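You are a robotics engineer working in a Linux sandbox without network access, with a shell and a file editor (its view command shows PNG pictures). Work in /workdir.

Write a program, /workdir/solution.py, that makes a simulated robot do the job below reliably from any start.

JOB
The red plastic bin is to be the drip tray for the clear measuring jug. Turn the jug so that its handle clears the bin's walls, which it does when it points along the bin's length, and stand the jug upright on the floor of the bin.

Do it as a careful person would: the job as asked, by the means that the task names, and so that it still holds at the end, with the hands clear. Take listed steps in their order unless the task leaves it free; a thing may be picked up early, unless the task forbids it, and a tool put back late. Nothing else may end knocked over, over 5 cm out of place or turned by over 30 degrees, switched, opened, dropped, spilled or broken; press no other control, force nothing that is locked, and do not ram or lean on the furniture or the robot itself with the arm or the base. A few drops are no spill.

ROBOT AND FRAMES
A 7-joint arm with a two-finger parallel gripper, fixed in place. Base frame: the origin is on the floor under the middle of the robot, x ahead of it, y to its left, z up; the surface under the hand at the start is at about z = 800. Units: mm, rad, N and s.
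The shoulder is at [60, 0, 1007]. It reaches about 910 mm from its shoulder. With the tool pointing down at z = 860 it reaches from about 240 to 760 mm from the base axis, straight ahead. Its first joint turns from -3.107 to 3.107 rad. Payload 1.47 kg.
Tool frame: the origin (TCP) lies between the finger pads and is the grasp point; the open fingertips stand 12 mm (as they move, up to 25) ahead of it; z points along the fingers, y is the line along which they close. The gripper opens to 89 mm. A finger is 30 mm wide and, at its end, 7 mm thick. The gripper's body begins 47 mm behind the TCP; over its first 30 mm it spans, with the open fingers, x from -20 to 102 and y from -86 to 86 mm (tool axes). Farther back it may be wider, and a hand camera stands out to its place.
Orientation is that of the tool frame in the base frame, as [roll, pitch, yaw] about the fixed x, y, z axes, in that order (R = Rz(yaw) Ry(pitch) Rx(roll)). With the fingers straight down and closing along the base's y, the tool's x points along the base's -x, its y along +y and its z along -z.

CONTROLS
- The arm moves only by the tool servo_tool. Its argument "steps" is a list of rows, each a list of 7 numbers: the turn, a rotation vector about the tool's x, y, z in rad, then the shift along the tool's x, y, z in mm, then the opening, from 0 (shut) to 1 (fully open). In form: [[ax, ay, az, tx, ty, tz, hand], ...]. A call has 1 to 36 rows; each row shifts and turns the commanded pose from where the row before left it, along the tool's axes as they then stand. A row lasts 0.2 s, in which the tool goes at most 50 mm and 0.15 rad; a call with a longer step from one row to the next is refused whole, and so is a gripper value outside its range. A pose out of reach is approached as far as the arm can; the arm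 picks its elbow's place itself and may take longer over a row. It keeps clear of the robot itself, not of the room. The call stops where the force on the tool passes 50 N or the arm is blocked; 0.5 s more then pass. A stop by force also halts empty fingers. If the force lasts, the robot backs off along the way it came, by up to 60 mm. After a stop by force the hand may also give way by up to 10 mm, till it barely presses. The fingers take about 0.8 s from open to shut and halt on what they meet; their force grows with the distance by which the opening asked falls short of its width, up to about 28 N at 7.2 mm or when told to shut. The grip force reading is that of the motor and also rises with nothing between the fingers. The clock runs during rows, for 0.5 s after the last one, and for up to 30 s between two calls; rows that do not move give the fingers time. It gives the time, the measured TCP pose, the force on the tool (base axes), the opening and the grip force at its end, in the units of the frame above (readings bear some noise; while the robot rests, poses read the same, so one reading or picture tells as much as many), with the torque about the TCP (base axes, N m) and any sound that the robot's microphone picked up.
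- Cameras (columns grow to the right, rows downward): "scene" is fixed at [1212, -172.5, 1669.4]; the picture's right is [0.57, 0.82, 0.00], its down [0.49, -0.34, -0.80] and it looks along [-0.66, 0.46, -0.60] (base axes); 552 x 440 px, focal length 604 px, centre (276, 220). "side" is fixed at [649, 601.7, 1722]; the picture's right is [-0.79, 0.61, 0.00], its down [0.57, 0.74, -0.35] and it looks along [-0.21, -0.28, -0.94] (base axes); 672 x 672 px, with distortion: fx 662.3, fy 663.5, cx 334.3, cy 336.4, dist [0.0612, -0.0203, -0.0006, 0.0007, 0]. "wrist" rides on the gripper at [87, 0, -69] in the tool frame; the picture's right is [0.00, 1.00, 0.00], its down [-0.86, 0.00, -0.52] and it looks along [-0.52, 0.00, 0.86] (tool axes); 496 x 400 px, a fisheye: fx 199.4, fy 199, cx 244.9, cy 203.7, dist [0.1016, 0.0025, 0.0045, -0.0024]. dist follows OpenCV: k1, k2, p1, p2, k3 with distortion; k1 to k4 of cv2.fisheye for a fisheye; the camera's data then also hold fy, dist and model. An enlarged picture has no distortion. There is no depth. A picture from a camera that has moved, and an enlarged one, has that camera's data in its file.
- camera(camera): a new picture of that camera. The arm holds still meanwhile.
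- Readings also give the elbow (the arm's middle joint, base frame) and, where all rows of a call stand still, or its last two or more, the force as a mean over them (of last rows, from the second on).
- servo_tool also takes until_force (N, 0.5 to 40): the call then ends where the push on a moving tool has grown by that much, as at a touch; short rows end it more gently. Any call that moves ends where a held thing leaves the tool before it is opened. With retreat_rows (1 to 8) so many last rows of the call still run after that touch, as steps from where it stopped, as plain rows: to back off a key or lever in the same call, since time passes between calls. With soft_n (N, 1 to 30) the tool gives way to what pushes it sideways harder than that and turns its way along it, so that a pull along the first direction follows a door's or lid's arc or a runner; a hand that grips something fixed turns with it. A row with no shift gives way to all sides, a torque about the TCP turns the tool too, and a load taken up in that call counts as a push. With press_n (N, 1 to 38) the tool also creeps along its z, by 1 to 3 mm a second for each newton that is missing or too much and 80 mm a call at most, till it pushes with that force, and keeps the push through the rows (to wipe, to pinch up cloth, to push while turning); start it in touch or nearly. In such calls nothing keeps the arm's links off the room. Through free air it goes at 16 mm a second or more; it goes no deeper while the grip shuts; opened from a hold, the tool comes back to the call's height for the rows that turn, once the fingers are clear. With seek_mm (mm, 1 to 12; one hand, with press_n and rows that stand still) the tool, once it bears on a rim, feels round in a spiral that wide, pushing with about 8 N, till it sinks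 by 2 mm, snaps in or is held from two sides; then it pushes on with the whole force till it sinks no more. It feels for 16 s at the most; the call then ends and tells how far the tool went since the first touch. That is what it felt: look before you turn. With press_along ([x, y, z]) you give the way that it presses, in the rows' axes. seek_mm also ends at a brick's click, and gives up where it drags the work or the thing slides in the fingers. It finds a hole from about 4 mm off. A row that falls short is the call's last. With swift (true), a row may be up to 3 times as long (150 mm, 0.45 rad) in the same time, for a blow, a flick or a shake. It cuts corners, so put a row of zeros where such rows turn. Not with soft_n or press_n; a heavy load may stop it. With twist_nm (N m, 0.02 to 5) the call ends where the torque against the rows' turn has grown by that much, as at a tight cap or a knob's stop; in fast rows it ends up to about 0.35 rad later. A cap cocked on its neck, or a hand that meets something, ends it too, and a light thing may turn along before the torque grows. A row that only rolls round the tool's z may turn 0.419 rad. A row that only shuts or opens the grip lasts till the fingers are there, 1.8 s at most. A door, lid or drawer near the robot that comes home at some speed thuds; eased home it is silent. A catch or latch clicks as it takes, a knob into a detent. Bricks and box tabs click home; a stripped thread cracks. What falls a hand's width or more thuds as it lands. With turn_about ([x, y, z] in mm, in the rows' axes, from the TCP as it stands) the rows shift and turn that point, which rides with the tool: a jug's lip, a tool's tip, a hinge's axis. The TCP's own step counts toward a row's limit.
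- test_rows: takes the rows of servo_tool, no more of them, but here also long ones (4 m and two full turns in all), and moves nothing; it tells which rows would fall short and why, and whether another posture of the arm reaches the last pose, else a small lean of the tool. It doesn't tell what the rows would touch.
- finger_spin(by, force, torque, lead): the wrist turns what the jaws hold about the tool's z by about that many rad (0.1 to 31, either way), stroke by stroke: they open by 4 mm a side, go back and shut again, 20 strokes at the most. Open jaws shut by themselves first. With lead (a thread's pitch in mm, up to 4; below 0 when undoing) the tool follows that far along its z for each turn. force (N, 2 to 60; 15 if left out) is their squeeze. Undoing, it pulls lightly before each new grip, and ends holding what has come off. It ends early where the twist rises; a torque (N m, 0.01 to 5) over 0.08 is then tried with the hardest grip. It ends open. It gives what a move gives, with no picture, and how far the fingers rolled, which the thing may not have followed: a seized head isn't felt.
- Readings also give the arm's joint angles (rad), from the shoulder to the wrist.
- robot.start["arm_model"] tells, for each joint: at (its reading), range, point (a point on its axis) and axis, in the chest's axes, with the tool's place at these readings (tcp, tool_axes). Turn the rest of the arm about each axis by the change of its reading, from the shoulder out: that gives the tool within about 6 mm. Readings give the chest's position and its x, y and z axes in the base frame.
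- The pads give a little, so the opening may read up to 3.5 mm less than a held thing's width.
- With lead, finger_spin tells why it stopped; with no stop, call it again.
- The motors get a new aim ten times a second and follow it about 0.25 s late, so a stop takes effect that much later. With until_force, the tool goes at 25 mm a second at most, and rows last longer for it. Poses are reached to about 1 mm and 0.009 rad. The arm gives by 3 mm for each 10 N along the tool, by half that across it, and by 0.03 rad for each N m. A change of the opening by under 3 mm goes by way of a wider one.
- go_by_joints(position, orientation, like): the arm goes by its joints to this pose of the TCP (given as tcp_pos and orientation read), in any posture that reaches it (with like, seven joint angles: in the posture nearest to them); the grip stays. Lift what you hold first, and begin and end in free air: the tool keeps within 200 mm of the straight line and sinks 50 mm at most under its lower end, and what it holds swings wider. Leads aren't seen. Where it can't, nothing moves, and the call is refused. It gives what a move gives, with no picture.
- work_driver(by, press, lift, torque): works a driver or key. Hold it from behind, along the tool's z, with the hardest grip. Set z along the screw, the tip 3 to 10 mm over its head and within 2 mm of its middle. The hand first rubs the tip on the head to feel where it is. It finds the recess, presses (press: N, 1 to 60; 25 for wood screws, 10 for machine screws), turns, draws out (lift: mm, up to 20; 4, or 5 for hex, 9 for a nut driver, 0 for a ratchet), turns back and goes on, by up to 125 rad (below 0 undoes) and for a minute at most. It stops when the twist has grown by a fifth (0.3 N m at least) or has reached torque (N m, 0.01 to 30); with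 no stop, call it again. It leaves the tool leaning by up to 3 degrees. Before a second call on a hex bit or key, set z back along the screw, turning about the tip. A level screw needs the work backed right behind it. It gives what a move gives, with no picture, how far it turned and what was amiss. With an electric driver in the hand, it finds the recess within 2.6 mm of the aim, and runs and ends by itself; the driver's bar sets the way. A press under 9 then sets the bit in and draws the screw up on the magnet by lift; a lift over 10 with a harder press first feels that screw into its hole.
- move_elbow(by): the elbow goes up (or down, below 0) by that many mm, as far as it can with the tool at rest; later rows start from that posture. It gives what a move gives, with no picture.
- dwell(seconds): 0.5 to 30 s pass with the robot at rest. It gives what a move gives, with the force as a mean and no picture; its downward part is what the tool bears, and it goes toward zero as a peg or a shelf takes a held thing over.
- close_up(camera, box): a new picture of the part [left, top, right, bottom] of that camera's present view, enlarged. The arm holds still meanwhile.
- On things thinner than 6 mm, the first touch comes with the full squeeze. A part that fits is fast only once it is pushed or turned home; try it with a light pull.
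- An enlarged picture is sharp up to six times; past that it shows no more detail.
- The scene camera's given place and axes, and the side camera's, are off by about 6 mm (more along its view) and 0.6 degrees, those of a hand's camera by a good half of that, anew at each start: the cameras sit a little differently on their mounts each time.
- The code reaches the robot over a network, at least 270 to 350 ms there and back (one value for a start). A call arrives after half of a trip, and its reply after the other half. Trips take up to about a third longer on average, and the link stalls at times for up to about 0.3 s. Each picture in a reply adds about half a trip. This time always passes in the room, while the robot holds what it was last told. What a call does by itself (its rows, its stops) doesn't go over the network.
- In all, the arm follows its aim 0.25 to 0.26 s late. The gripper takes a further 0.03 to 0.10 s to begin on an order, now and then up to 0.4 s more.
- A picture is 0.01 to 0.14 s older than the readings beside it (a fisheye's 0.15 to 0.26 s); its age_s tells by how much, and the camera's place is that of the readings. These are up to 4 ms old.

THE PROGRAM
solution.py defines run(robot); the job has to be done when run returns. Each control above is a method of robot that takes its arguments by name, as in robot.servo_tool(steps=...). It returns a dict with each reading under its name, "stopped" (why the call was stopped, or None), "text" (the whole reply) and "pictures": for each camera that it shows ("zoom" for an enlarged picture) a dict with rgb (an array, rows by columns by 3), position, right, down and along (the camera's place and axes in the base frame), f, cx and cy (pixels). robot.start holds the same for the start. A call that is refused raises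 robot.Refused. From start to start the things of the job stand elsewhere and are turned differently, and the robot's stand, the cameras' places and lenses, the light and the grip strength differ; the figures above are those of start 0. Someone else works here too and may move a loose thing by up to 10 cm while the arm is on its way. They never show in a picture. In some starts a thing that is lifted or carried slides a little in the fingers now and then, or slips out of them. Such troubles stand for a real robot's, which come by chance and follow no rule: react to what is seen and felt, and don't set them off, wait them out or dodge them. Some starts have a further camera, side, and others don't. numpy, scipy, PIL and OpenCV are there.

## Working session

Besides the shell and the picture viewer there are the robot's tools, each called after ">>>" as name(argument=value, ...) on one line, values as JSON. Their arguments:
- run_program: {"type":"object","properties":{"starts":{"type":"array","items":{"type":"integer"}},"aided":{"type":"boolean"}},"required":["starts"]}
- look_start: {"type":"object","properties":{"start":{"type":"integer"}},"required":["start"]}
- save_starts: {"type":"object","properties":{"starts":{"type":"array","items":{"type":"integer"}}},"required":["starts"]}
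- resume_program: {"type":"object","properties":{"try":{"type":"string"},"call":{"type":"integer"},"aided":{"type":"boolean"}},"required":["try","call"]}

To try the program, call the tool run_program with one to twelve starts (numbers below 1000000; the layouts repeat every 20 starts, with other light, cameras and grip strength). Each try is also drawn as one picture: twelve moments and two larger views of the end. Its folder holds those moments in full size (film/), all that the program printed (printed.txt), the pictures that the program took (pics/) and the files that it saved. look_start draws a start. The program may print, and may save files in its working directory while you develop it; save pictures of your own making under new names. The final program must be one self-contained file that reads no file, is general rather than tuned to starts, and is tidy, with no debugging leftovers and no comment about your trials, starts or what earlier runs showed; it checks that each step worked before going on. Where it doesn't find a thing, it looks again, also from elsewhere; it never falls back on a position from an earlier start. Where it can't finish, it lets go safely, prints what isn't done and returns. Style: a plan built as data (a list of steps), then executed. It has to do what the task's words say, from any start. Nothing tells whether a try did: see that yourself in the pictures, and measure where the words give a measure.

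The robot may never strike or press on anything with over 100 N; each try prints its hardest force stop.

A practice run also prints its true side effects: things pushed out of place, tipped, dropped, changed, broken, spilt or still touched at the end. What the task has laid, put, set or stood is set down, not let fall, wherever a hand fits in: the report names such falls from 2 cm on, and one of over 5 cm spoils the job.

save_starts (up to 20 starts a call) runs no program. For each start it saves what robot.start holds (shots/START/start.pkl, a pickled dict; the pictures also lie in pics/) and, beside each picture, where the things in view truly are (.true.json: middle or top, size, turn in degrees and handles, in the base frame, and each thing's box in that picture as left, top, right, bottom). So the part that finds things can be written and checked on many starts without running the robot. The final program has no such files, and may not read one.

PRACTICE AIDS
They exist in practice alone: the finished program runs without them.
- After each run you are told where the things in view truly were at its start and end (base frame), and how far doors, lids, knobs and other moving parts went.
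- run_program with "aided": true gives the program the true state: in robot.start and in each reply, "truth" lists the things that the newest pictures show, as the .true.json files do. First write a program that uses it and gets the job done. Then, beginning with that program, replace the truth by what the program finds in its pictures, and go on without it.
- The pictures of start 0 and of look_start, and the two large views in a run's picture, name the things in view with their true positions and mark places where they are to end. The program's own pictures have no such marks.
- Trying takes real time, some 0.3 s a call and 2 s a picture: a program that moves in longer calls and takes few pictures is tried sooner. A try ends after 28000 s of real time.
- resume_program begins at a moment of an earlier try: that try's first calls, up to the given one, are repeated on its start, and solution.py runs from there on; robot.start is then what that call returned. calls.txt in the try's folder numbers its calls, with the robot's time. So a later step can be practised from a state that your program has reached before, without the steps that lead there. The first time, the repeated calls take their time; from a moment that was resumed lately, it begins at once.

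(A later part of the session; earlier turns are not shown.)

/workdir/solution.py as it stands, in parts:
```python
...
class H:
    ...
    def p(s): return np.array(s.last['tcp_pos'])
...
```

```bash
cd /workdir; ls runs/002_start0 runs/002_start0/*/ | tr '\n' ' '; cat > dev/show.py <<'EOF'
import pickle,sys
st,L=pickle.load(open(sys.argv[1]+'/log.pkl','rb'))
for i,(n,tag,k,o) in enumerate(L):
    j=[t for t in (o.get('truth') or []) if 'jug' in t['name']]
    js=f"J{j[0]['centre']} y{j[0]['yaw']} t{j[0]['tilt']}" if j else ''
    if 'tcp_pos' in o: print(i,n[:5],tag,o['time_s'],o['tcp_pos'],o['orientation'],'F',o['contact_force'],o['wrist_torque'],'w',o['gripper_width'],o['finger_force'],'q7',o['joint angles'][6],o['stopped'] or '',js)
EOF
python3 dev/show.py runs/002_start0; python3 -c "
import pickle
st,L=pickle.load(open('runs/002_start0/log.pkl','rb'))
for i in (0,4,24,25,30,31,32): print(i,L[i][3]['text'],list(L[i][3]))
"
```

```text
runs/002_start0: calls.txt film film.png log.pkl pics printed.txt solution.py  runs/002_start0/film/: 00_0s.png 01_5s.png 02_12s.png 03_19s.png 04_24s.png 05_29s.png 06_34s.png 07_40s.png 08_47s.png 09_52s.png 10_56s.png 11_57s.png  runs/002_start0/pics/: 000_scene.json 000_scene.png 000_side.json 000_side.png 000_wrist.json 000_wrist.png 001_zoom.json 001_zoom.png 002_zoom.json 002_zoom.png 005_wrist.json 005_wrist.png 008_wrist.json 008_wrist.png 009_zoom.json 009_zoom.png 012_wrist.json 012_wrist.png 014_wrist.json 014_wrist.png 018_wrist.json 018_wrist.png 022_wrist.json 022_wrist.png 025_wrist.json 025_wrist.png 026_scene.json 026_scene.png 029_wrist.json 029_wrist.png 030_scene.json 030_scene.png 032_wrist.json 032_wrist.png 041_wrist.json 041_wrist.png 044_wrist.json 044_wrist.png 045_scene.json 045_scene.png 2 servo up 1.9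 [348.9, 136.6, 1100.6] [3.142, 0.0, -3.141] F [0.2, 0.1, -0.3] [-0.01, 0.02, -0.01] w 88.9 0.1 q7 -2.421  J[600.0, 232.0, 872.0] y-157.0 t0
3 servo look 4.7 [636.8, 181.9, 1101.0] [3.138, 0.0, 1.974] F [-0.7, -0.4, -0.1] [0.03, 0.0, 0.01] w 88.9 0.0 q7 -1.831  J[600.0, 232.0, 872.0] y-157.0 t0
5 servo look 6.7 [635.0, 182.2, 1027.1] [-3.142, -0.002, 1.978] F [0.5, -0.3, -0.5] [0.01, 0.01, -0.01] w 88.9 0.1 q7 -1.864  J[600.0, 232.0, 872.0] y-157.0 t0
8 servo pre 11.4 [593.5, 289.6, 1001.4] [-3.142, -0.003, 0.4] F [-0.2, -0.2, 0.3] [0.01, -0.01, 0.01] w 52.5 0.1 q7 -0.19  J[600.0, 232.0, 872.0] y-157.0 t0
10 servo descend 16.1 [591.6, 288.4, 913.8] [3.066, 0.0, 0.401] F [-0.4, -0.1, 0.8] [0.01, 0.01, 0.0] w 52.5 0.0 q7 -0.201  J[600.0, 232.0, 872.0] y-157.0 t0
12 dwell  18.4 [591.5, 288.5, 914.0] [3.066, 0.0, 0.401] F [0.6, 1.0, 0.6] [0.01, -0.02, 0.0] w 52.5 0.0 q7 -0.201  J[600.0, 232.0, 872.0] y-157.0 t0
13 servo close 20.5 [591.5, 288.5, 913.9] [3.068, 0.0, 0.399] F [0.6, -0.2, -0.3] [0.03, 0.01, 0.02] w 6.2 27.6 q7 -0.201  J[600.0, 232.0, 872.0] y-157.0 t0
15 servo lift 22.4 [591.5, 289.8, 935.5] [3.072, 0.002, 0.401] F [0.0, 0.0, -1.6] [0.1, 0.02, -0.02] w 6.2 27.5 q7 -0.188  J[600.0, 233.0, 894.0] y-157.0 t0
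16 dwell  24.2 [591.4, 290.1, 935.3] [3.072, 0.002, 0.401] F [-0.8, 0.2, -1.6] [0.05, 0.0, 0.0] w 6.2 27.7 q7 -0.188  J[600.0, 234.0, 894.0] y-157.0 t0
18 servo lift 26.8 [590.7, 288.6, 1039.9] [3.073, 0.002, 0.402] F [1.0, -1.2, -1.4] [0.06, 0.01, -0.03] w 6.2 28.3 q7 -0.154  J[599.0, 232.0, 998.0] y-157.0 t0
19 dwell  28.6 [591.1, 288.2, 1040.0] [3.072, 0.002, 0.402] F [0.1, -0.2, -1.9] [0.09, 0.0, 0.01] w 6.2 27.5 q7 -0.155  J[599.0, 232.0, 998.0] y-157.0 t0
22 servo carry 31.6 [550.7, 428.2, 1041.5] [3.075, -0.002, 0.183] F [0.0, 0.2, -0.8] [0.05, 0.02, 0.01] w 6.2 27.7 q7 0.421  J[546.0, 372.0, 999.0] y-170.0 t0
23 dwell  33.5 [551.0, 427.9, 1041.7] [3.075, -0.002, 0.183] F [0.0, 0.2, -2.3] [0.09, 0.0, 0.0] w 6.2 28.0 q7 0.412  J[547.0, 371.0, 1000.0] y-170.0 t0
26 servo lower 35.8 [547.1, 435.3, 1036.6] [3.082, 0.0, 0.182] F [1.0, -0.3, -1.4] [0.09, 0.03, -0.01] w 6.2 27.8 q7 0.469  J[543.0, 379.0, 994.0] y-170.0 t1
28 servo lower 39.6 [540.3, 451.6, 1024.7] [3.077, -0.004, 0.18] F [0.0, -0.3, -1.8] [0.11, 0.01, -0.02] w 6.2 27.7 q7 0.539  J[536.0, 395.0, 983.0] y-170.0 t1
29 servo lower 42.8 [533.2, 468.4, 1013.0] [3.084, -0.007, 0.18] F [0.3, -0.1, -1.5] [0.1, 0.0, 0.0] w 6.2 27.8 q7 0.581  J[529.0, 412.0, 971.0] y-170.0 t1
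30 servo lower 46.7 [524.8, 488.2, 998.8] [3.086, -0.016, 0.18] F [0.3, 0.2, -1.8] [0.08, -0.01, -0.04] w 6.2 27.5 q7 0.63  J[521.0, 432.0, 956.0] y-170.0 t1
31 servo lower 50.1 [515.1, 504.5, 986.0] [3.091, -0.018, 0.182] F [0.7, -0.4, -1.7] [0.07, 0.01, -0.01] w 6.2 27.4 q7 0.658  J[512.0, 449.0, 939.0] y-172.0 t2
32 dwell  52.0 [515.2, 504.5, 986.1] [3.091, -0.018, 0.182] F [0.7, 0.3, -1.1] [0.08, 0.01, -0.02] w 6.2 27.4 q7 0.658  J[512.0, 449.0, 940.0] y-172.0 t2
34 servo open 54.3 [515.2, 504.4, 986.1] [3.091, -0.018, 0.182] F [-0.1, 0.0, 0.3] [-0.01, -0.02, 0.01] w 35.9 0.0 q7 0.658  J[512.0, 457.0, 872.0] y177.0 t0
35 servo leave 55.3 [513.8, 502.3, 992.6] [3.089, -0.018, 0.182] F [1.0, 0.0, -0.4] [0.01, 0.01, 0.01] w 35.9 0.1 q7 0.656  J[512.0, 457.0, 872.0] y177.0 t0
0 2.97 times; it has an f, cx and cy of its own ['stopped', 'text', '2.97 times; it has an f, cx and cy of its own', 'truth', 'pictures']
4 taken ['stopped', 'text', 'taken', 'truth', 'pictures']
24 taken ['stopped', 'text', 'taken', 'truth', 'pictures']
25 taken ['stopped', 'text', 'taken', 'truth', 'pictures']
30 time_s: 46.7
tcp_pos: [524.8, 488.2, 998.8]
orientation: [3.086, -0.016, 0.18]
contact_force: [0.3, 0.2, -1.8]
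wrist_torque: [0.08, -0.01, -0.04]
gripper_width: 6.2
finger_force: 27.5
joint angles: [0.846, 0.99, -0.066, 0.449, 0.002, 1.724, 0.63]
elbow: [245.6, 202.7, 1125.6]
out of reach, approached as far as the arm can: row 15 (row 15: the arm is stretched; short by 3.0 mm and 0.0 rad)
joints allow a turn about the tool's z of: [2.443, -3.665]
chest position: [-0.0, -0.1, 1007.0]
chest axes: [[1.0, 0.0, 0.0], [0.0, 1.0, 0.0], [0.0, 0.0, 1.0]] ['stopped', 'text', 'time_s', 'tcp_pos', 'orientation', 'contact_force', 'wrist_torque', 'gripper_width', 'finger_force', 'joint angles', 'elbow', 'out of reach, approached as far as the arm can', "joints allow a turn about the tool's z of", 'chest position', 'chest axes', 'truth', 'pictures']
31 time_s: 50.1
tcp_pos: [515.1, 504.5, 986.0]
orientation: [3.091, -0.018, 0.182]
contact_force: [0.7, -0.4, -1.7]
wrist_torque: [0.07, 0.01, -0.01]
gripper_width: 6.2
finger_force: 27.4
joint angles: [0.869, 1.033, -0.061, 0.407, 0.002, 1.721, 0.658]
elbow: [239.9, 211.1, 1112.5]
out of reach, approached as far as the arm can: row 13 (row 13: the arm is stretched; short by 3.0 mm and 0.0 rad)
joints allow a turn about the tool's z of: [2.443, -3.84]
chest position: [-0.0, -0.1, 1007.0]
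chest axes: [[1.0, 0.0, 0.0], [0.0, 1.0, 0.0], [0.0, 0.0, 1.0]] ['stopped', 'text', 'time_s', 'tcp_pos', 'orientation', 'contact_force', 'wrist_torque', 'gripper_width', 'finger_force', 'joint angles', 'elbow', 'out of reach, approached as far as the arm can', "joints allow a turn about the tool's z of", 'chest position', 'chest axes', 'truth', 'pictures']
32 time_s: 52.0
tcp_pos: [515.2, 504.5, 986.1]
orientation: [3.091, -0.018, 0.182]
contact_force: [0.7, 0.3, -1.1]
mean force: [-0.14, 0.1, -1.4]
wrist_torque: [0.08, 0.01, -0.02]
gripper_width: 6.2
finger_force: 27.4
joint angles: [0.869, 1.033, -0.061, 0.407, 0.0, 1.721, 0.658]
elbow: [239.9, 211.1, 1112.5]
chest position: [-0.0, -0.1, 1007.0]
chest axes: [[1.0, 0.0, 0.0], [0.0, 1.0, 0.0], [0.0, 0.0, 1.0]] ['stopped', 'text', 'time_s', 'tcp_pos', 'orientation', 'contact_force', 'mean force', 'wrist_torque', 'gripper_width', 'finger_force', 'joint angles', 'elbow', 'chest position', 'chest axes', 'truth', 'pictures']
```

View /workdir/runs/002_start0/film.png

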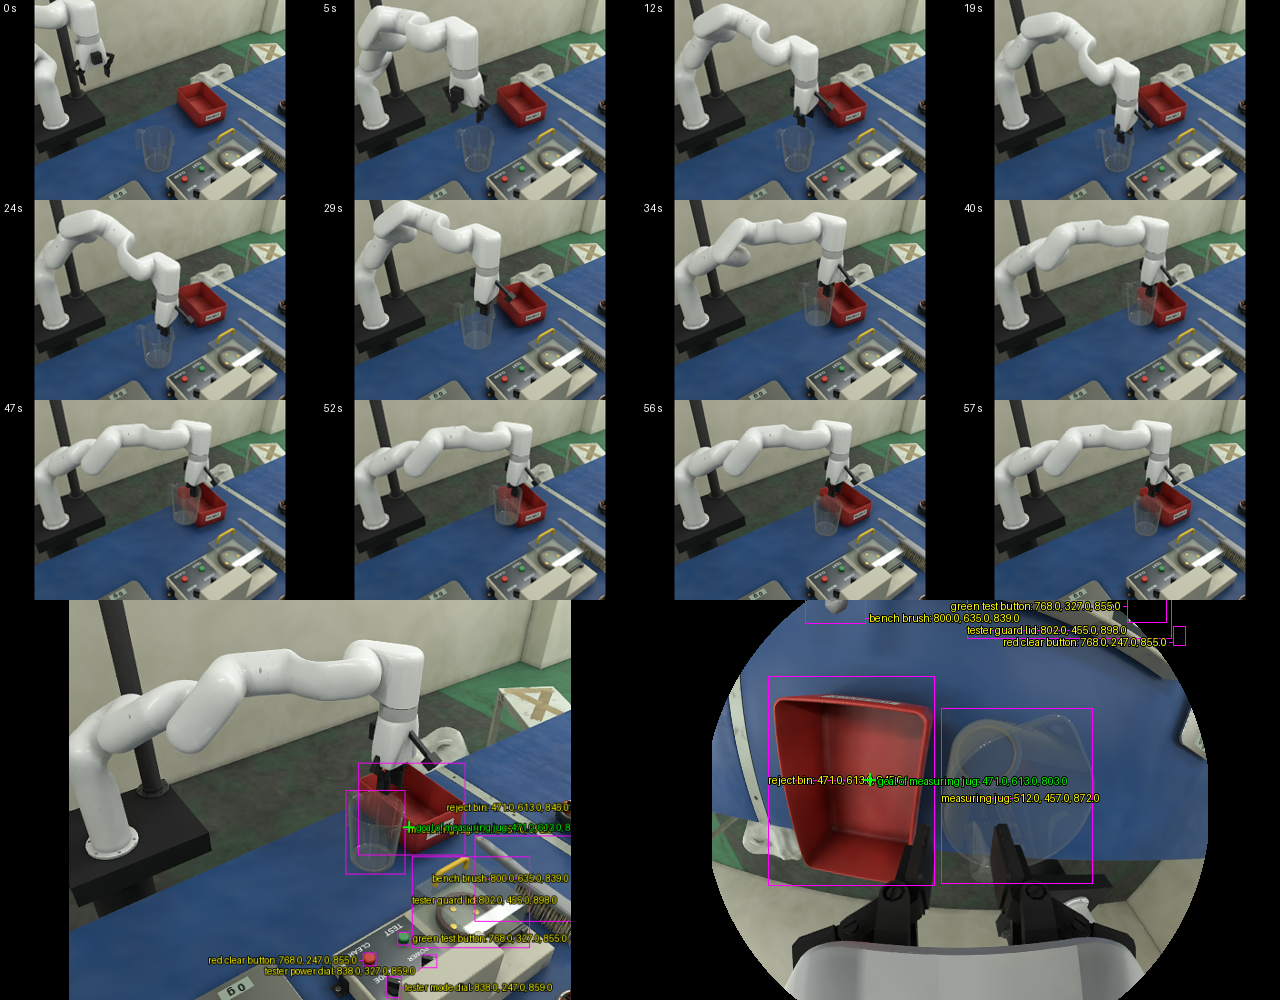

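```bash
cd /workdir; python3 -c "
import cv2,numpy as np
d='runs/002_start0/pics/'
ims=[cv2.resize(cv2.imread(d+n+'.png'),(620,500),interpolation=cv2.INTER_CUBIC) for n in '005_wrist 008_wrist 009_zoom 012_wrist 018_wrist 029_wrist'.split()]
cv2.imwrite('/tmp/a.png',np.vstack([np.hstack(ims[:3]),np.hstack(ims[3:])]))
print(cv2.imread(d+'009_zoom.png').shape,cv2.imread(d+'001_zoom.png').shape)
"; cat runs/002_start0/pics/009_zoom.json runs/002_start0/pics/001_zoom.json; cat runs/002_start0/calls.txt | cut -c1-100 | head -24
```

```text
(496, 496, 3) (440, 552, 3)
{"position": [601.1, 261.8, 1096.4], "right": [0.919, 0.3943, 0.0001], "down": [0.3374, -0.7866, 0.5172], "along": [0.2039, -0.4753, -0.8558], "f": 365.5, "cx": 247.6, "cy": 460.2, "age_s": 0.191}{"position": [1212.0, -172.5, 1669.4], "right": [0.5707, 0.8212, 0.0], "down": [0.4887, -0.3396, -0.8037], "along": [-0.66, 0.4586, -0.5951], "f": 1797.0, "cx": 286.4, "cy": -133.8, "age_s": 0.044}1 0.2 s close_up
2 0.7 s close_up
3 1.9 s servo_tool
4 4.7 s servo_tool
5 5.0 s camera
6 6.7 s servo_tool
7 7.1 s camera
8 7.6 s close_up
9 11.4 s servo_tool
10 11.7 s camera
11 16.1 s servo_tool
12 16.4 s camera
13 18.4 s dwell
14 20.5 s servo_tool
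15 20.8 s camera
16 22.4 s servo_tool
17 24.2 s dwell
18 24.6 s camera
19 26.8 s servo_tool
20 28.6 s dwell
21 29.0 s camera
22 29.4 s camera
23 31.6 s servo_tool
24 33.5 s dwell
```

View /tmp/a.png

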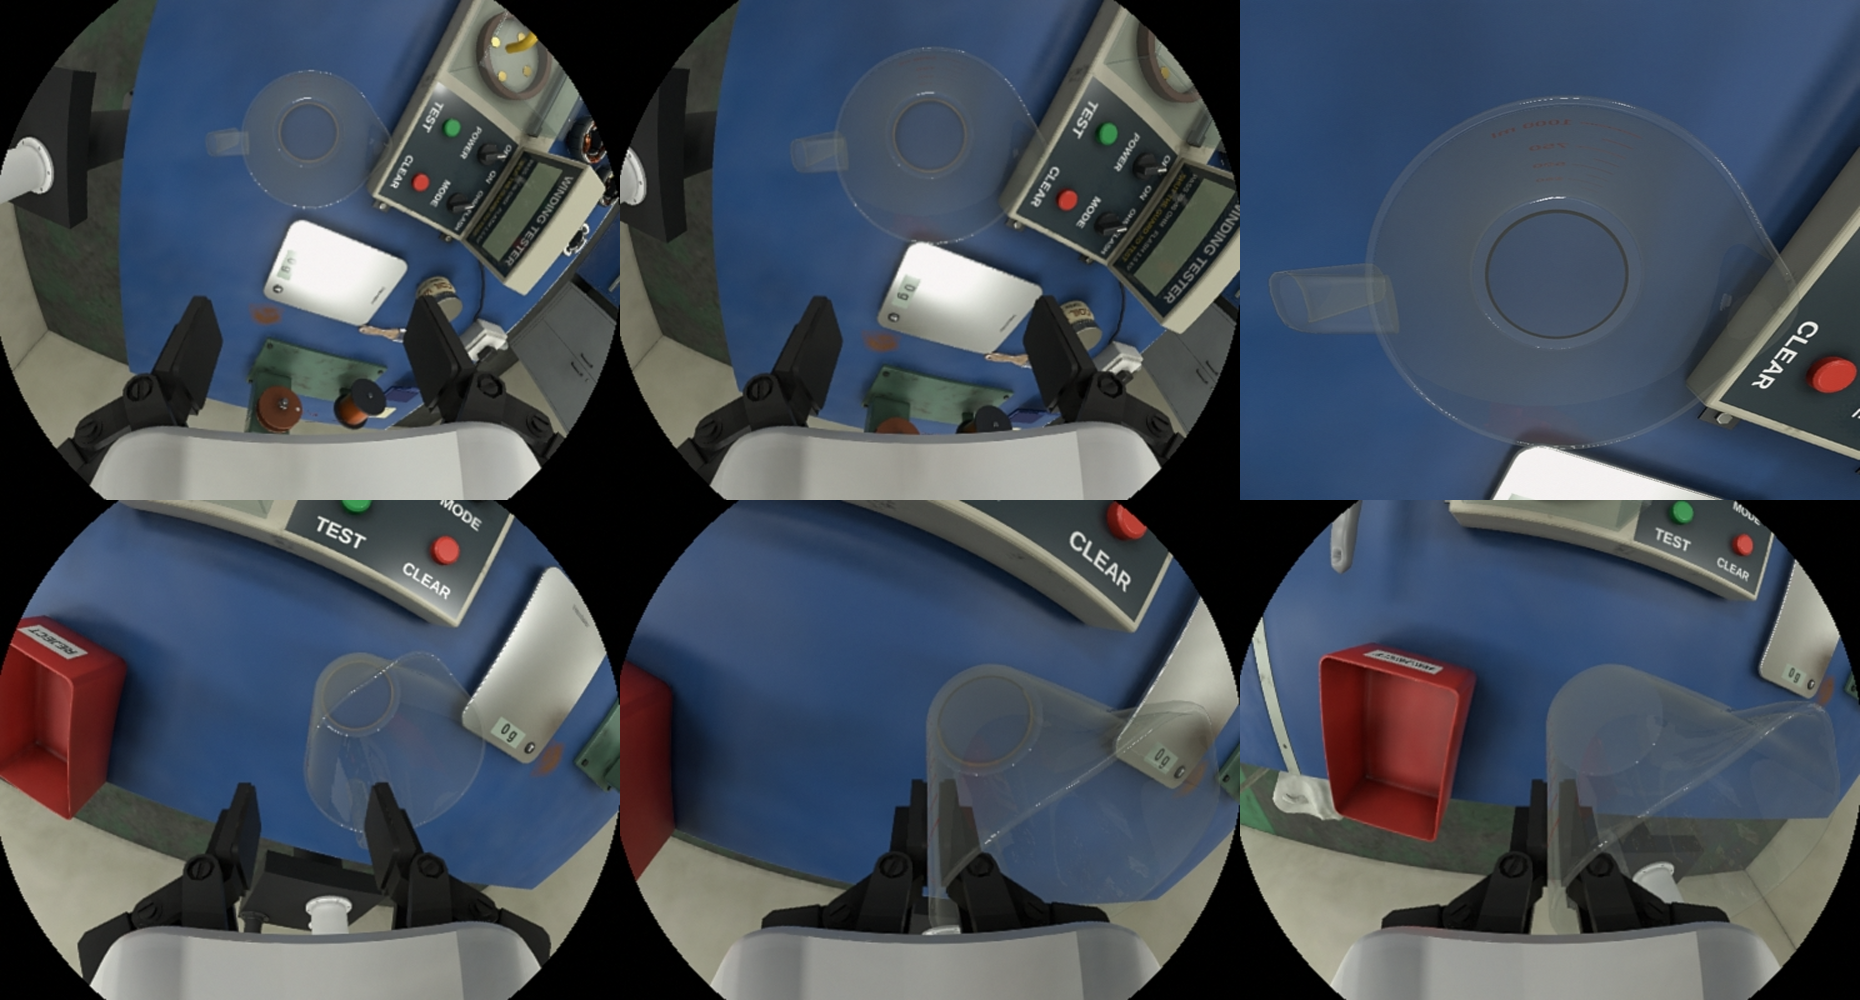

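```bash
cd /workdir; cat > dev/geo.py <<'EOF'
import numpy as np, cv2, pickle, json
def project(cam, pts):
    v=np.asarray(pts,float)-cam['position']
    x,y,z=v@cam['right'],v@cam['down'],v@cam['along']
    d=cam.get('dist')
    if cam.get('model')=='fisheye':
        r=np.hypot(x,y)+1e-9; t=np.arctan2(r,z); t2=t*t
        s=t*(1+t2*(d[0]+t2*(d[1]+t2*(d[2]+t2*d[3]))))/r
        a,b=x*s,y*s
    else:
        a,b=x/z,y/z
        if d is not None:
            r2=a*a+b*b; k=1+r2*(d[0]+r2*(d[1]+r2*d[4]))
            a,b=a*k+2*d[2]*a*b+d[3]*(r2+2*a*a), b*k+d[2]*(r2+2*b*b)+2*d[3]*a*b
    return np.stack([cam['cx']+cam['f']*a,cam['cy']+cam.get('fy',cam['f'])*b],-1)
def rect(cam,o,e1,e2,r1,r2,s=4,grid=20):
    u,v=np.meshgrid(np.arange(r1[0]*s,r1[1]*s)/s,np.arange(r2[0]*s,r2[1]*s)/s)
    P=np.asarray(o)+u[...,None]*e1+v[...,None]*e2
    q=project(cam,P).astype(np.float32)-0.5
    im=cv2.remap(cam['rgb'][...,::-1].copy(),q[...,0],q[...,1],cv2.INTER_CUBIC)
    im=cv2.convertScaleAbs(im,alpha=1.8)
    for a in range(-200,220,grid):
        for b in range(-200,220,grid):
            cv2.circle(im,(int((a-r1[0])*s),int((b-r2[0])*s)),3 if a==0 or b==0 else 1,(0,255,255),-1)
    return im
EOF
cat > /tmp/t.py <<'EOF'
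import sys; sys.path.insert(0,'dev')
from geo import *
st,L=pickle.load(open('runs/002_start0/log.pkl','rb'))
a=np.radians(-157); e1=np.array([np.cos(a),np.sin(a),0]); e2=np.array([np.sin(a),-np.cos(a),0])
z=L[7][3]['pictures']['zoom']
ims=[rect(z,[600,232,945],e1,e2,(-100,100),(-75,75),3),rect(z,[600,232,802],e1,e2,(-100,100),(-75,75),3)]
for i,c in [(8,'scene'),(17,'scene'),(18,'scene'),(10,'wrist')]:
    s=pickle.load(open(f'shots/{i}/start.pkl','rb'))['pictures']
    t=json.load(open(f'shots/{i}/pics/000_{c}.true.json'))['things'][0]
    a=np.radians(t['yaw']); e1=np.array([np.cos(a),np.sin(a),0])
    ims.append(rect(s[c],[*t['centre'][:2],945],e1,np.array([0,0,-1.]),(-100,100),(-15,155),3))
cv2.imwrite('/tmp/a.png',np.vstack([np.hstack([ims[0],ims[1],ims[1]*0]),np.hstack([ims[2],ims[3],ims[5]])]))
EOF
python3 /tmp/t.py
```

```text
(no output)
```

View /tmp/a.png

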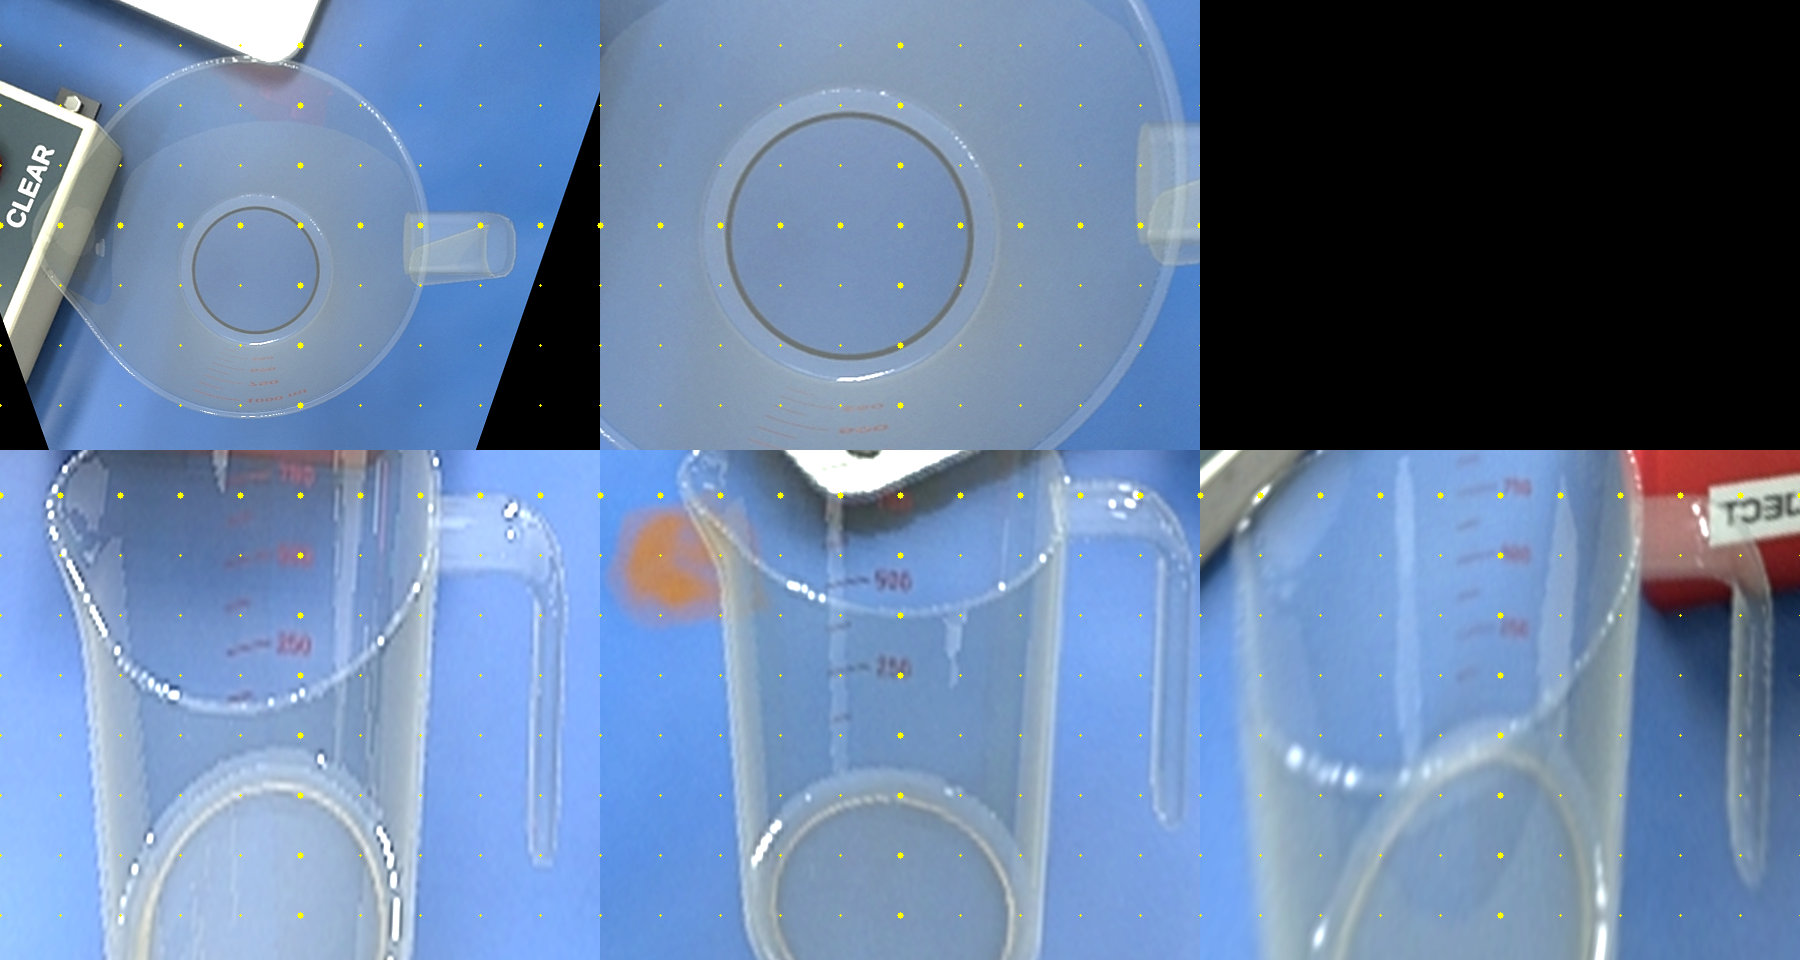

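```bash
cd /workdir; cat > dev/aided.py <<'EOF'
import itertools, pickle
import numpy as np
from scipy.spatial.transform import Rotation
TABLE=800.; JUG_H=145.; SLOPE=0.062
def frame(p=(0,0,0),turn=(0,0,0)):
    T=np.eye(4); T[:3,:3]=Rotation.from_rotvec(turn).as_matrix(); T[:3,3]=p; return T
def standing(x,y,yaw,z=TABLE): return frame((x,y,z),(0,0,yaw))
def wrap(a): return (a+np.pi)%(2*np.pi)-np.pi
def heading(T,axis=0): return np.arctan2(T[1,axis],T[0,axis])
inv=np.linalg.inv
def raised(T,dz): return frame((0,0,dz))@T
def rotvec(T): return Rotation.from_matrix(T[:3,:3]).as_rotvec()
class Arm:
    def __init__(s,robot):
        s.robot=robot; s.reading=robot.start; s.opening=1.0
        m=robot.start['arm_model']; P=np.array(m['point']); ax=np.array(m['axis'][6])
        s.shoulder=P[1]+robot.start['chest position']
        v=m['tcp']-P[5]; s.hand=v@ax; s.offset=np.linalg.norm(v-s.hand*ax)
        s.span=np.linalg.norm(P[3]-P[1])+np.linalg.norm(P[5]-P[3])
    @property
    def pose(s): return frame(s.reading['tcp_pos'],Rotation.from_euler('xyz',s.reading['orientation']).as_rotvec())
    def posture(s,T):
        w=(T[:3,3]-s.hand*T[:3,2]-s.shoulder)@T[:3,:3]
        return s.span-np.hypot(np.hypot(w[0],w[1])-s.offset,w[2]),-np.arctan2(w[1],w[0])
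    def path(s,A,B,pivot=(0,0,0),n=60):
        az=lambda T:np.arctan2(*(T[:2,3]-s.shoulder[:2])[::-1])
        spin=wrap(heading(B,1)-heading(A,1))
        want=wrap(az(B)-az(A))-(s.posture(B)[1]-s.posture(A)[1])
        spin+=2*np.pi*np.round((want-spin)/(2*np.pi))
        lean=rotvec(frame(turn=(0,0,-spin))@B@inv(A))
        pv=np.array([*pivot,1.]); out=[]
        for t in np.linspace(0,1,n+1):
            T=frame(turn=(0,0,spin*t))@frame(turn=lean*t)@A
            T[:3,3]+=((1-t)*A@pv+t*B@pv-T@pv)[:3]; out.append(T)
        return out
    def move(s,B,pivot=(0,0,0),step=35,turn=0.11,**k):
        A=s.pose; P=s.path(A,B,pivot,20)
        D=[inv(a)@b for a,b in zip(P,P[1:])]
        n=20*max(max(np.linalg.norm(d[:3,3])/step,np.linalg.norm(rotvec(d))/turn) for d in D)
        n=int(np.ceil(n))+2; w=np.minimum(np.minimum(np.arange(1,n+1),np.arange(n,0,-1)),2.); t=np.r_[0,np.cumsum(w)/w.sum()]
        P=s.path(A,B,pivot,1000); P=[P[int(round(x*1000))] for x in t]
        rows=[[*map(float,rotvec(d)),*map(float,d[:3,3]),s.opening] for d in (inv(a)@b for a,b in zip(P,P[1:]))]
        for i in range(0,len(rows),36):
            s.reading=s.robot.servo_tool(steps=rows[i:i+36],**k)
            if s.reading['stopped']: break
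        return s.reading
    def grip(s,g):
        s.opening=g; s.reading=s.robot.servo_tool(steps=[[0,0,0,0,0,0,g]]*2)
def rim_grasp(around,flip,pitch,depth=27):
    n=np.array([np.cos(around),np.sin(around),0]); up=np.array([0,0,1.])
    z=-(up+SLOPE*n); z/=np.linalg.norm(z); y=flip*(n-SLOPE*up); y/=np.linalg.norm(y)
    T=np.eye(4); T[:3,:3]=np.c_[np.cross(y,z),y,z]; T[:3,3]=n*(57.7-SLOPE*depth)+up*(JUG_H-depth)
    return T@frame(turn=(0,pitch,0))
def goal(b,end): return b@frame(turn=(0,0,end))@frame((-18,0,3))
def choose(arm,jug,b):
    best=[]
    for a,side,flip,pitch,end in itertools.product((50,70,90,110),(1,-1),(1,-1),(0,10,20,30),(0,np.pi)):
        G=rim_grasp(np.radians(a*side),flip,np.radians(pitch)); A=raised(jug@G,110); B=raised(goal(b,end)@G,110)
        P=[arm.posture(T) for T in arm.path(A,B,inv(G)[:3,3],8)]
        slack=min(p[0] for p in P); roll=max(abs(p[1]) for p in P)
        cost=max(0,50-slack)/10+max(0,15-slack)+max(0,roll-1.5)*2+max(0,roll-2.3)*50+abs(pitch-10)/15+abs(a-80)/40+0.3*abs(P[-1][1]-P[0][1])
        best.append((cost,a*side,flip,pitch,end,slack,roll))
    c=min(best); print('choice',np.round(c,2))
    return rim_grasp(np.radians(c[1]),c[2],np.radians(c[3])),c[4]
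def view(arm,p,z):
    yaw=np.arctan2(*(p[:2]-arm.shoulder[:2])[::-1])
    return standing(p[0],p[1],yaw,z)@frame(turn=(np.pi,0,0))@frame(turn=(0,0.2,0))@frame((-87,0,69))
class Log:
    def __init__(s,r): s.r=r; s.start=r.start; s.Refused=r.Refused; s.L=[]; s.tag=''; s.T={}; s.see(r.start)
    def see(s,o):
        for t in o.get('truth') or []: s.T[t['name']]=t
    def __getattr__(s,n):
        def f(**k):
            o=getattr(s.r,n)(**k); s.L.append((n,s.tag,k,o)); s.see(o); return o
        return f
def run(robot):
    r=Log(robot)
    try: main(r)
    finally: pickle.dump((robot.start,r.L),open('log.pkl','wb'))
def main(r):
    arm=Arm(r)
    def jug():
        j=r.T['measuring jug']; return standing(*j['centre'][:2],np.radians(j['yaw']))@frame((-14.5,0,0))
    def bin_():
        b=r.T['reject bin']; return standing(*b.get('top',b.get('centre'))[:2],np.radians(b['yaw']+90))
    def pic(tag,*cams):
        r.tag=tag
        for c in cams or ('wrist',):
            if c in r.start['pictures']: r.camera(camera=c)
    def up():
        A=arm.pose
        if A[2,3]<1040: arm.move(raised(A,1045-A[2,3]))
    for attempt in range(3):
        up(); r.tag='tolook'; arm.move(view(arm,jug()[:3,3],1150)); pic('look','wrist','scene','side')
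        if r.T['measuring jug']['tilt']>20: return
        J=jug(); G,end=choose(arm,J,bin_()); arm.opening=0.55
        r.tag='tohover'; arm.move(J@G@frame((0,0,-75))); pic('hover')
        if np.linalg.norm((jug()-J)[:3,3])>5: continue
        r.tag='descend'; arm.move(J@G,step=8,until_force=4); pic('at')
        if arm.reading['stopped'] or np.linalg.norm((jug()-J)[:3,3])>5: continue
        r.tag='close'; arm.grip(0); r.tag='lift'; arm.move(raised(J@G,110),step=20); pic('lifted','wrist','scene')
        if arm.reading['gripper_width']<3: arm.grip(0.55); continue
        for k in range(3):
            B=bin_(); T=goal(B,end)@G
            r.tag='carry'; arm.move(raised(T,110),inv(G)[:3,3],step=25,turn=0.1); pic('over','wrist','scene','side')
            if np.linalg.norm((bin_()-B)[:3,3])<5 and not arm.reading['stopped']: break
        if arm.reading['gripper_width']<3: arm.grip(0.55); continue
        r.tag='lower'; arm.move(raised(T,45),step=8,until_force=4); pic('half')
        r.tag='touch'; arm.move(raised(T,-6),step=2.5,until_force=3); arm.reading=r.dwell(seconds=0.5); pic('down')
        r.tag='open'; arm.grip(0.4); arm.move(arm.pose@frame((0,0,-75)),step=15); up()
        arm.opening=1; arm.move(view(arm,B[:3,3],1130)); pic('end','wrist','scene','side'); return
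EOF
cp dev/aided.py solution.py; cat > dev/show.py <<'EOF'
import pickle,sys,glob
for d in sys.argv[1:]:
  d=glob.glob(f'runs/{int(d):03d}_*')[0]
  st,L=pickle.load(open(d+'/log.pkl','rb')); print('==',d,list(st['pictures']))
  for i,(n,tag,k,o) in enumerate(L):
    T=o.get('truth') or []
    j=[t for t in T if 'jug' in t['name']]; b=[t for t in T if 'reject' in t['name']]
    js=f"J{[int(v) for v in j[0]['centre']]} y{j[0]['yaw']:.0f} t{j[0]['tilt']}" if j else ''
    if b: js+=f" B{[int(v) for v in b[0].get('top',b[0].get('centre'))[:2]]} {b[0]['yaw']:.0f}"
    ex=[f'{a}:{v}' for a,v in o.items() if a not in ('stopped','text','time_s','tcp_pos','orientation','contact_force','wrist_torque','gripper_width','finger_force','joint angles','elbow','chest position','chest axes','truth','pictures') and not a.startswith('joints allow')]
    if 'tcp_pos' in o: print(i+1,tag,o['time_s'],[round(v) for v in o['tcp_pos']],'Fz',o['contact_force'][2],'w',o['gripper_width'],'q7',round(o['joint angles'][6],1),(o['stopped'] or '')[:70],js,*ex)
EOF
```

```text
(no output)
```

>>> run_program(starts=[0,1,2,3,4,5], aided=true)

```text
start 0: the program ran to its end; ended at 36 s after 25 calls; force stops 0; side effects: jug tipped; picture: runs/003_start0/film.png
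truly, at the start (base frame, mm): measuring jug middle [600.0, 232.0, 872.0], turned -157.0 degrees; reject bin top [464.0, 593.0, 803.0], turned 80.0 degrees
truly, at the end (base frame, mm): measuring jug middle [490.0, 392.0, 848.0], turned -123.0 degrees; reject bin top [464.0, 593.0, 803.0], turned 80.0 degrees; reject bin middle [464.0, 593.0, 845.0], turned 80.0 degrees; green test button middle [768.0, 327.0, 855.0], slid to -0.0 (shut 0.0, open 4.0); red clear button middle [768.0, 247.0, 855.0], slid to -0.0 (shut 0.0, open 4.0); tester guard lid middle [802.0, 455.0, 898.0], turned to -0.0 degrees (shut 0.0, open 92.0); tester power dial middle [838.0, 327.0, 859.0], turned to -35.0 degrees (shut -35.0, open 35.0)
truly, parts that move: red clear button slides from 0 (shut) to 4 (open) mm: -0 at the start, -0 to -0 on the way, -0 at the end; green test button slides from 0 (shut) to 4 (open) mm: -0 at the start, -0 to -0 on the way, -0 at the end; bench scale tare button slides from 0 (shut) to 2 (open) mm: -0 at the start, -0 to -0 on the way, -0 at the end; tester mode dial turns from -35 (shut) to 35 (open) degrees: -35 at the start, -35 to -35 on the way, -35 at the end; tester power dial turns from -35 (shut) to 35 (open) degrees: -35 at the start, -35 to -35 on the way, -35 at the end; tester guard lid turns from 0 (shut) to 92 (open) degrees: -0 at the start, -0 to -0 on the way, -0 at the end; coil former turns from 0 (shut) to 360 (open) degrees: 0 at the start, 0 to 0 on the way, 0 at the end
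choice [ 1.65 90.    1.   20.    0.   46.29  1.12]
choice [ 1.6  90.    1.   20.    0.   46.29  1.12]

start 1: the program ran to its end; ended at 56 s after 29 calls; force stops 0; side effects: none; picture: runs/003_start1/film.png
truly, at the start (base frame, mm): measuring jug middle [451.0, -137.0, 872.0], turned -91.0 degrees; reject bin top [427.0, 554.0, 803.0], turned -155.0 degrees; bench scale tare button middle [664.0, -70.0, 819.0], slid to -0.0 (shut 0.0, open 2.0); bench scale middle [750.0, -15.0, 809.0], turned -90.0 degrees
truly, at the end (base frame, mm): measuring jug middle [429.0, 550.0, 876.0], turned 115.0 degrees; reject bin top [427.0, 554.0, 803.0], turned -155.0 degrees; reject bin middle [427.0, 554.0, 845.0], turned -155.0 degrees; tester guard lid middle [802.0, 405.0, 898.0], turned to -0.0 degrees (shut 0.0, open 92.0)
truly, parts that move: bench scale tare button slides from 0 (shut) to 2 (open) mm: -0 at the start, -0 to -0 on the way, -0 at the end; red clear button slides from 0 (shut) to 4 (open) mm: -0 at the start, -0 to -0 on the way, -0 at the end; coil former turns from 0 (shut) to 360 (open) degrees: 0 at the start, 0 to 0 on the way, 0 at the end; tester guard lid turns from 0 (shut) to 92 (open) degrees: -0 at the start, -0 to -0 on the way, -0 at the end
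choice [ 0.94 90.   -1.   10.    3.14 89.85  1.3 ]

start 2: the program ran to its end; ended at 49 s after 28 calls; force stops 0; side effects: none; picture: runs/003_start2/film.png
truly, at the start (base frame, mm): measuring jug middle [486.0, 11.0, 872.0], turned -157.0 degrees; reject bin top [508.0, 347.0, 803.0], turned -7.0 degrees; reject bin middle [508.0, 347.0, 845.0], turned -7.0 degrees; bench scale tare button middle [664.0, -20.0, 819.0], slid to -0.0 (shut 0.0, open 2.0)
truly, at the end (base frame, mm): measuring jug middle [510.0, 354.0, 876.0], turned -102.0 degrees; reject bin top [508.0, 347.0, 803.0], turned -7.0 degrees; reject bin middle [508.0, 347.0, 845.0], turned -7.0 degrees; green test button middle [768.0, 327.0, 855.0], slid to -0.0 (shut 0.0, open 4.0); red clear button middle [768.0, 247.0, 855.0], slid to -0.0 (shut 0.0, open 4.0); tester guard lid middle [802.0, 455.0, 898.0], turned to -0.0 degrees (shut 0.0, open 92.0); tester power dial middle [838.0, 327.0, 859.0], turned to -35.0 degrees (shut -35.0, open 35.0); tester mode dial middle [838.0, 247.0, 859.0], turned to -35.0 degrees (shut -35.0, open 35.0); bench scale tare button middle [664.0, -20.0, 819.0], slid to -0.0 (shut 0.0, open 2.0)
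truly, parts that move: bench scale tare button slides from 0 (shut) to 2 (open) mm: -0 at the start, -0 to -0 on the way, -0 at the end; coil former turns from 0 (shut) to 360 (open) degrees: 0 at the start, 0 to 0 on the way, 0 at the end; counter reset button slides from 0 (shut) to 4 (open) mm: -0 at the start, -0 to -0 on the way, -0 at the end; red clear button slides from 0 (shut) to 4 (open) mm: -0 at the start, -0 to -0 on the way, -0 at the end; winder crank turns from 0 (shut) to 360 (open) degrees: 0 at the start, 0 to 0 on the way, 0 at the end; tester mode dial turns from -35 (shut) to 35 (open) degrees: -35 at the start, -35 to -35 on the way, -35 at the end; green test button slides from 0 (shut) to 4 (open) mm: -0 at the start, -0 to -0 on the way, -0 at the end; tester guard lid turns from 0 (shut) to 92 (open) degrees: -0 at the start, -0 to -0 on the way, -0 at the end
choice [ 0.36 90.    1.   10.    3.14 59.85  0.83]

start 3: the program ran to its end; ended at 38 s after 39 calls; force stops 0; side effects: none; picture: runs/003_start3/film.png
truly, at the start (base frame, mm): measuring jug middle [418.0, -16.0, 872.0], turned -141.0 degrees; reject bin top [402.0, 316.0, 803.0], turned 90.0 degrees; bench scale tare button middle [614.0, -20.0, 819.0], slid to -0.0 (shut 0.0, open 2.0); coil former middle [700.0, -235.0, 930.0], turned to 0.0 degrees (shut 0.0, open 360.0); bench scale middle [700.0, 35.0, 809.0], turned -90.0 degrees; counter reset button middle [700.0, -320.0, 980.0], slid to -0.0 (shut 0.0, open 4.0)
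truly, at the end (base frame, mm): measuring jug middle [418.0, -16.0, 872.0], turned -141.0 degrees; reject bin top [402.0, 316.0, 803.0], turned 90.0 degrees; bench scale tare button middle [614.0, -20.0, 819.0], slid to -0.0 (shut 0.0, open 2.0); coil former middle [700.0, -235.0, 930.0], turned to 0.0 degrees (shut 0.0, open 360.0); bench scale middle [700.0, 35.0, 809.0], turned -90.0 degrees; reject bin middle [402.0, 316.0, 845.0], turned 90.0 degrees
truly, parts that move: bench scale tare button slides from 0 (shut) to 2 (open) mm: -0 at the start, -0 to -0 on the way, -0 at the end; coil former turns from 0 (shut) to 360 (open) degrees: 0 at the start, 0 to 0 on the way, 0 at the end; counter reset button slides from 0 (shut) to 4 (open) mm: -0 at the start, -0 to -0 on the way, -0 at the end
choice [  0.66 -90.    -1.    10.     0.   150.27   0.8 ]
choice [  0.66 -90.    -1.    10.     0.   150.27   0.8 ]
choice [  0.66 -90.    -1.    10.     0.   150.27   0.8 ]

start 4: the program ran to its end; ended at 56 s after 29 calls; force stops 0; side effects: none; picture: runs/003_start4/film.png
truly, at the start (base frame, mm): measuring jug middle [453.0, 102.0, 872.0], turned -59.0 degrees; reject bin top [508.0, 545.0, 803.0], turned -153.0 degrees; reject bin middle [508.0, 545.0, 845.0], turned -153.0 degrees; green test button middle [768.0, 327.0, 855.0], slid to -0.0 (shut 0.0, open 4.0)
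truly, at the end (base frame, mm): measuring jug middle [506.0, 543.0, 876.0], turned 119.0 degrees; reject bin top [508.0, 545.0, 803.0], turned -153.0 degrees; reject bin middle [508.0, 545.0, 845.0], turned -153.0 degrees; tester guard lid middle [802.0, 455.0, 898.0], turned to -0.0 degrees (shut 0.0, open 92.0); green test button middle [768.0, 327.0, 855.0], slid to -0.0 (shut 0.0, open 4.0); red clear button middle [768.0, 247.0, 855.0], slid to -0.0 (shut 0.0, open 4.0); bench brush middle [800.0, 635.0, 839.0], turned 0.0 degrees; tester power dial middle [838.0, 327.0, 859.0], turned to -35.0 degrees (shut -35.0, open 35.0)
truly, parts that move: green test button slides from 0 (shut) to 4 (open) mm: -0 at the start, -0 to -0 on the way, -0 at the end; bench scale tare button slides from 0 (shut) to 2 (open) mm: -0 at the start, -0 to -0 on the way, -0 at the end; red clear button slides from 0 (shut) to 4 (open) mm: -0 at the start, -0 to -0 on the way, -0 at the end; tester mode dial turns from -35 (shut) to 35 (open) degrees: -35 at the start, -35 to -35 on the way, -35 at the end; tester power dial turns from -35 (shut) to 35 (open) degrees: -35 at the start, -35 to -35 on the way, -35 at the end; tester guard lid turns from 0 (shut) to 92 (open) degrees: -0 at the start, -0 to -0 on the way, -0 at the end
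choice [ 1.03 90.   -1.   10.    3.14 49.68  1.33]

start 5: the program ran to its end; ended at 50 s after 28 calls; force stops 0; side effects: none; picture: runs/003_start5/film.png
truly, at the start (base frame, mm): measuring jug middle [455.0, -98.0, 872.0], turned 148.0 degrees; reject bin top [580.0, 312.0, 803.0], turned 154.0 degrees; reject bin middle [580.0, 312.0, 845.0], turned 154.0 degrees; bench scale tare button middle [664.0, -20.0, 819.0], slid to -0.0 (shut 0.0, open 2.0)
truly, at the end (base frame, mm): measuring jug middle [581.0, 316.0, 876.0], turned -116.0 degrees; reject bin top [580.0, 312.0, 803.0], turned 154.0 degrees; reject bin middle [580.0, 312.0, 845.0], turned 154.0 degrees; red clear button middle [768.0, 247.0, 855.0], slid to -0.0 (shut 0.0, open 4.0); green test button middle [768.0, 327.0, 855.0], slid to -0.0 (shut 0.0, open 4.0); tester guard lid middle [802.0, 455.0, 898.0], turned to -0.0 degrees (shut 0.0, open 92.0); tester mode dial middle [838.0, 247.0, 859.0], turned to -35.0 degrees (shut -35.0, open 35.0); tester power dial middle [838.0, 327.0, 859.0], turned to -35.0 degrees (shut -35.0, open 35.0); bench scale tare button middle [664.0, -20.0, 819.0], slid to -0.0 (shut 0.0, open 2.0); bench scale middle [750.0, 35.0, 809.0], turned -90.0 degrees
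truly, parts that move: bench scale tare button slides from 0 (shut) to 2 (open) mm: -0 at the start, -0 to -0 on the way, -0 at the end; coil former turns from 0 (shut) to 360 (open) degrees: 0 at the start, 0 to 0 on the way, 0 at the end; counter reset button slides from 0 (shut) to 4 (open) mm: -0 at the start, -0 to -0 on the way, -0 at the end; green test button slides from 0 (shut) to 4 (open) mm: -0 at the start, -0 to -0 on the way, -0 at the end; red clear button slides from 0 (shut) to 4 (open) mm: -0 at the start, -0 to -0 on the way, -0 at the end; tester power dial turns from -35 (shut) to 35 (open) degrees: -35 at the start, -35 to -35 on the way, -35 at the end; tester guard lid turns from 0 (shut) to 92 (open) degrees: -0 at the start, -0 to -0 on the way, -0 at the end; tester mode dial turns from -35 (shut) to 35 (open) degrees: -35 at the start, -35 to -35 on the way, -35 at the end
choice [ 0.5  70.    1.   10.    0.   65.12  0.55]
```

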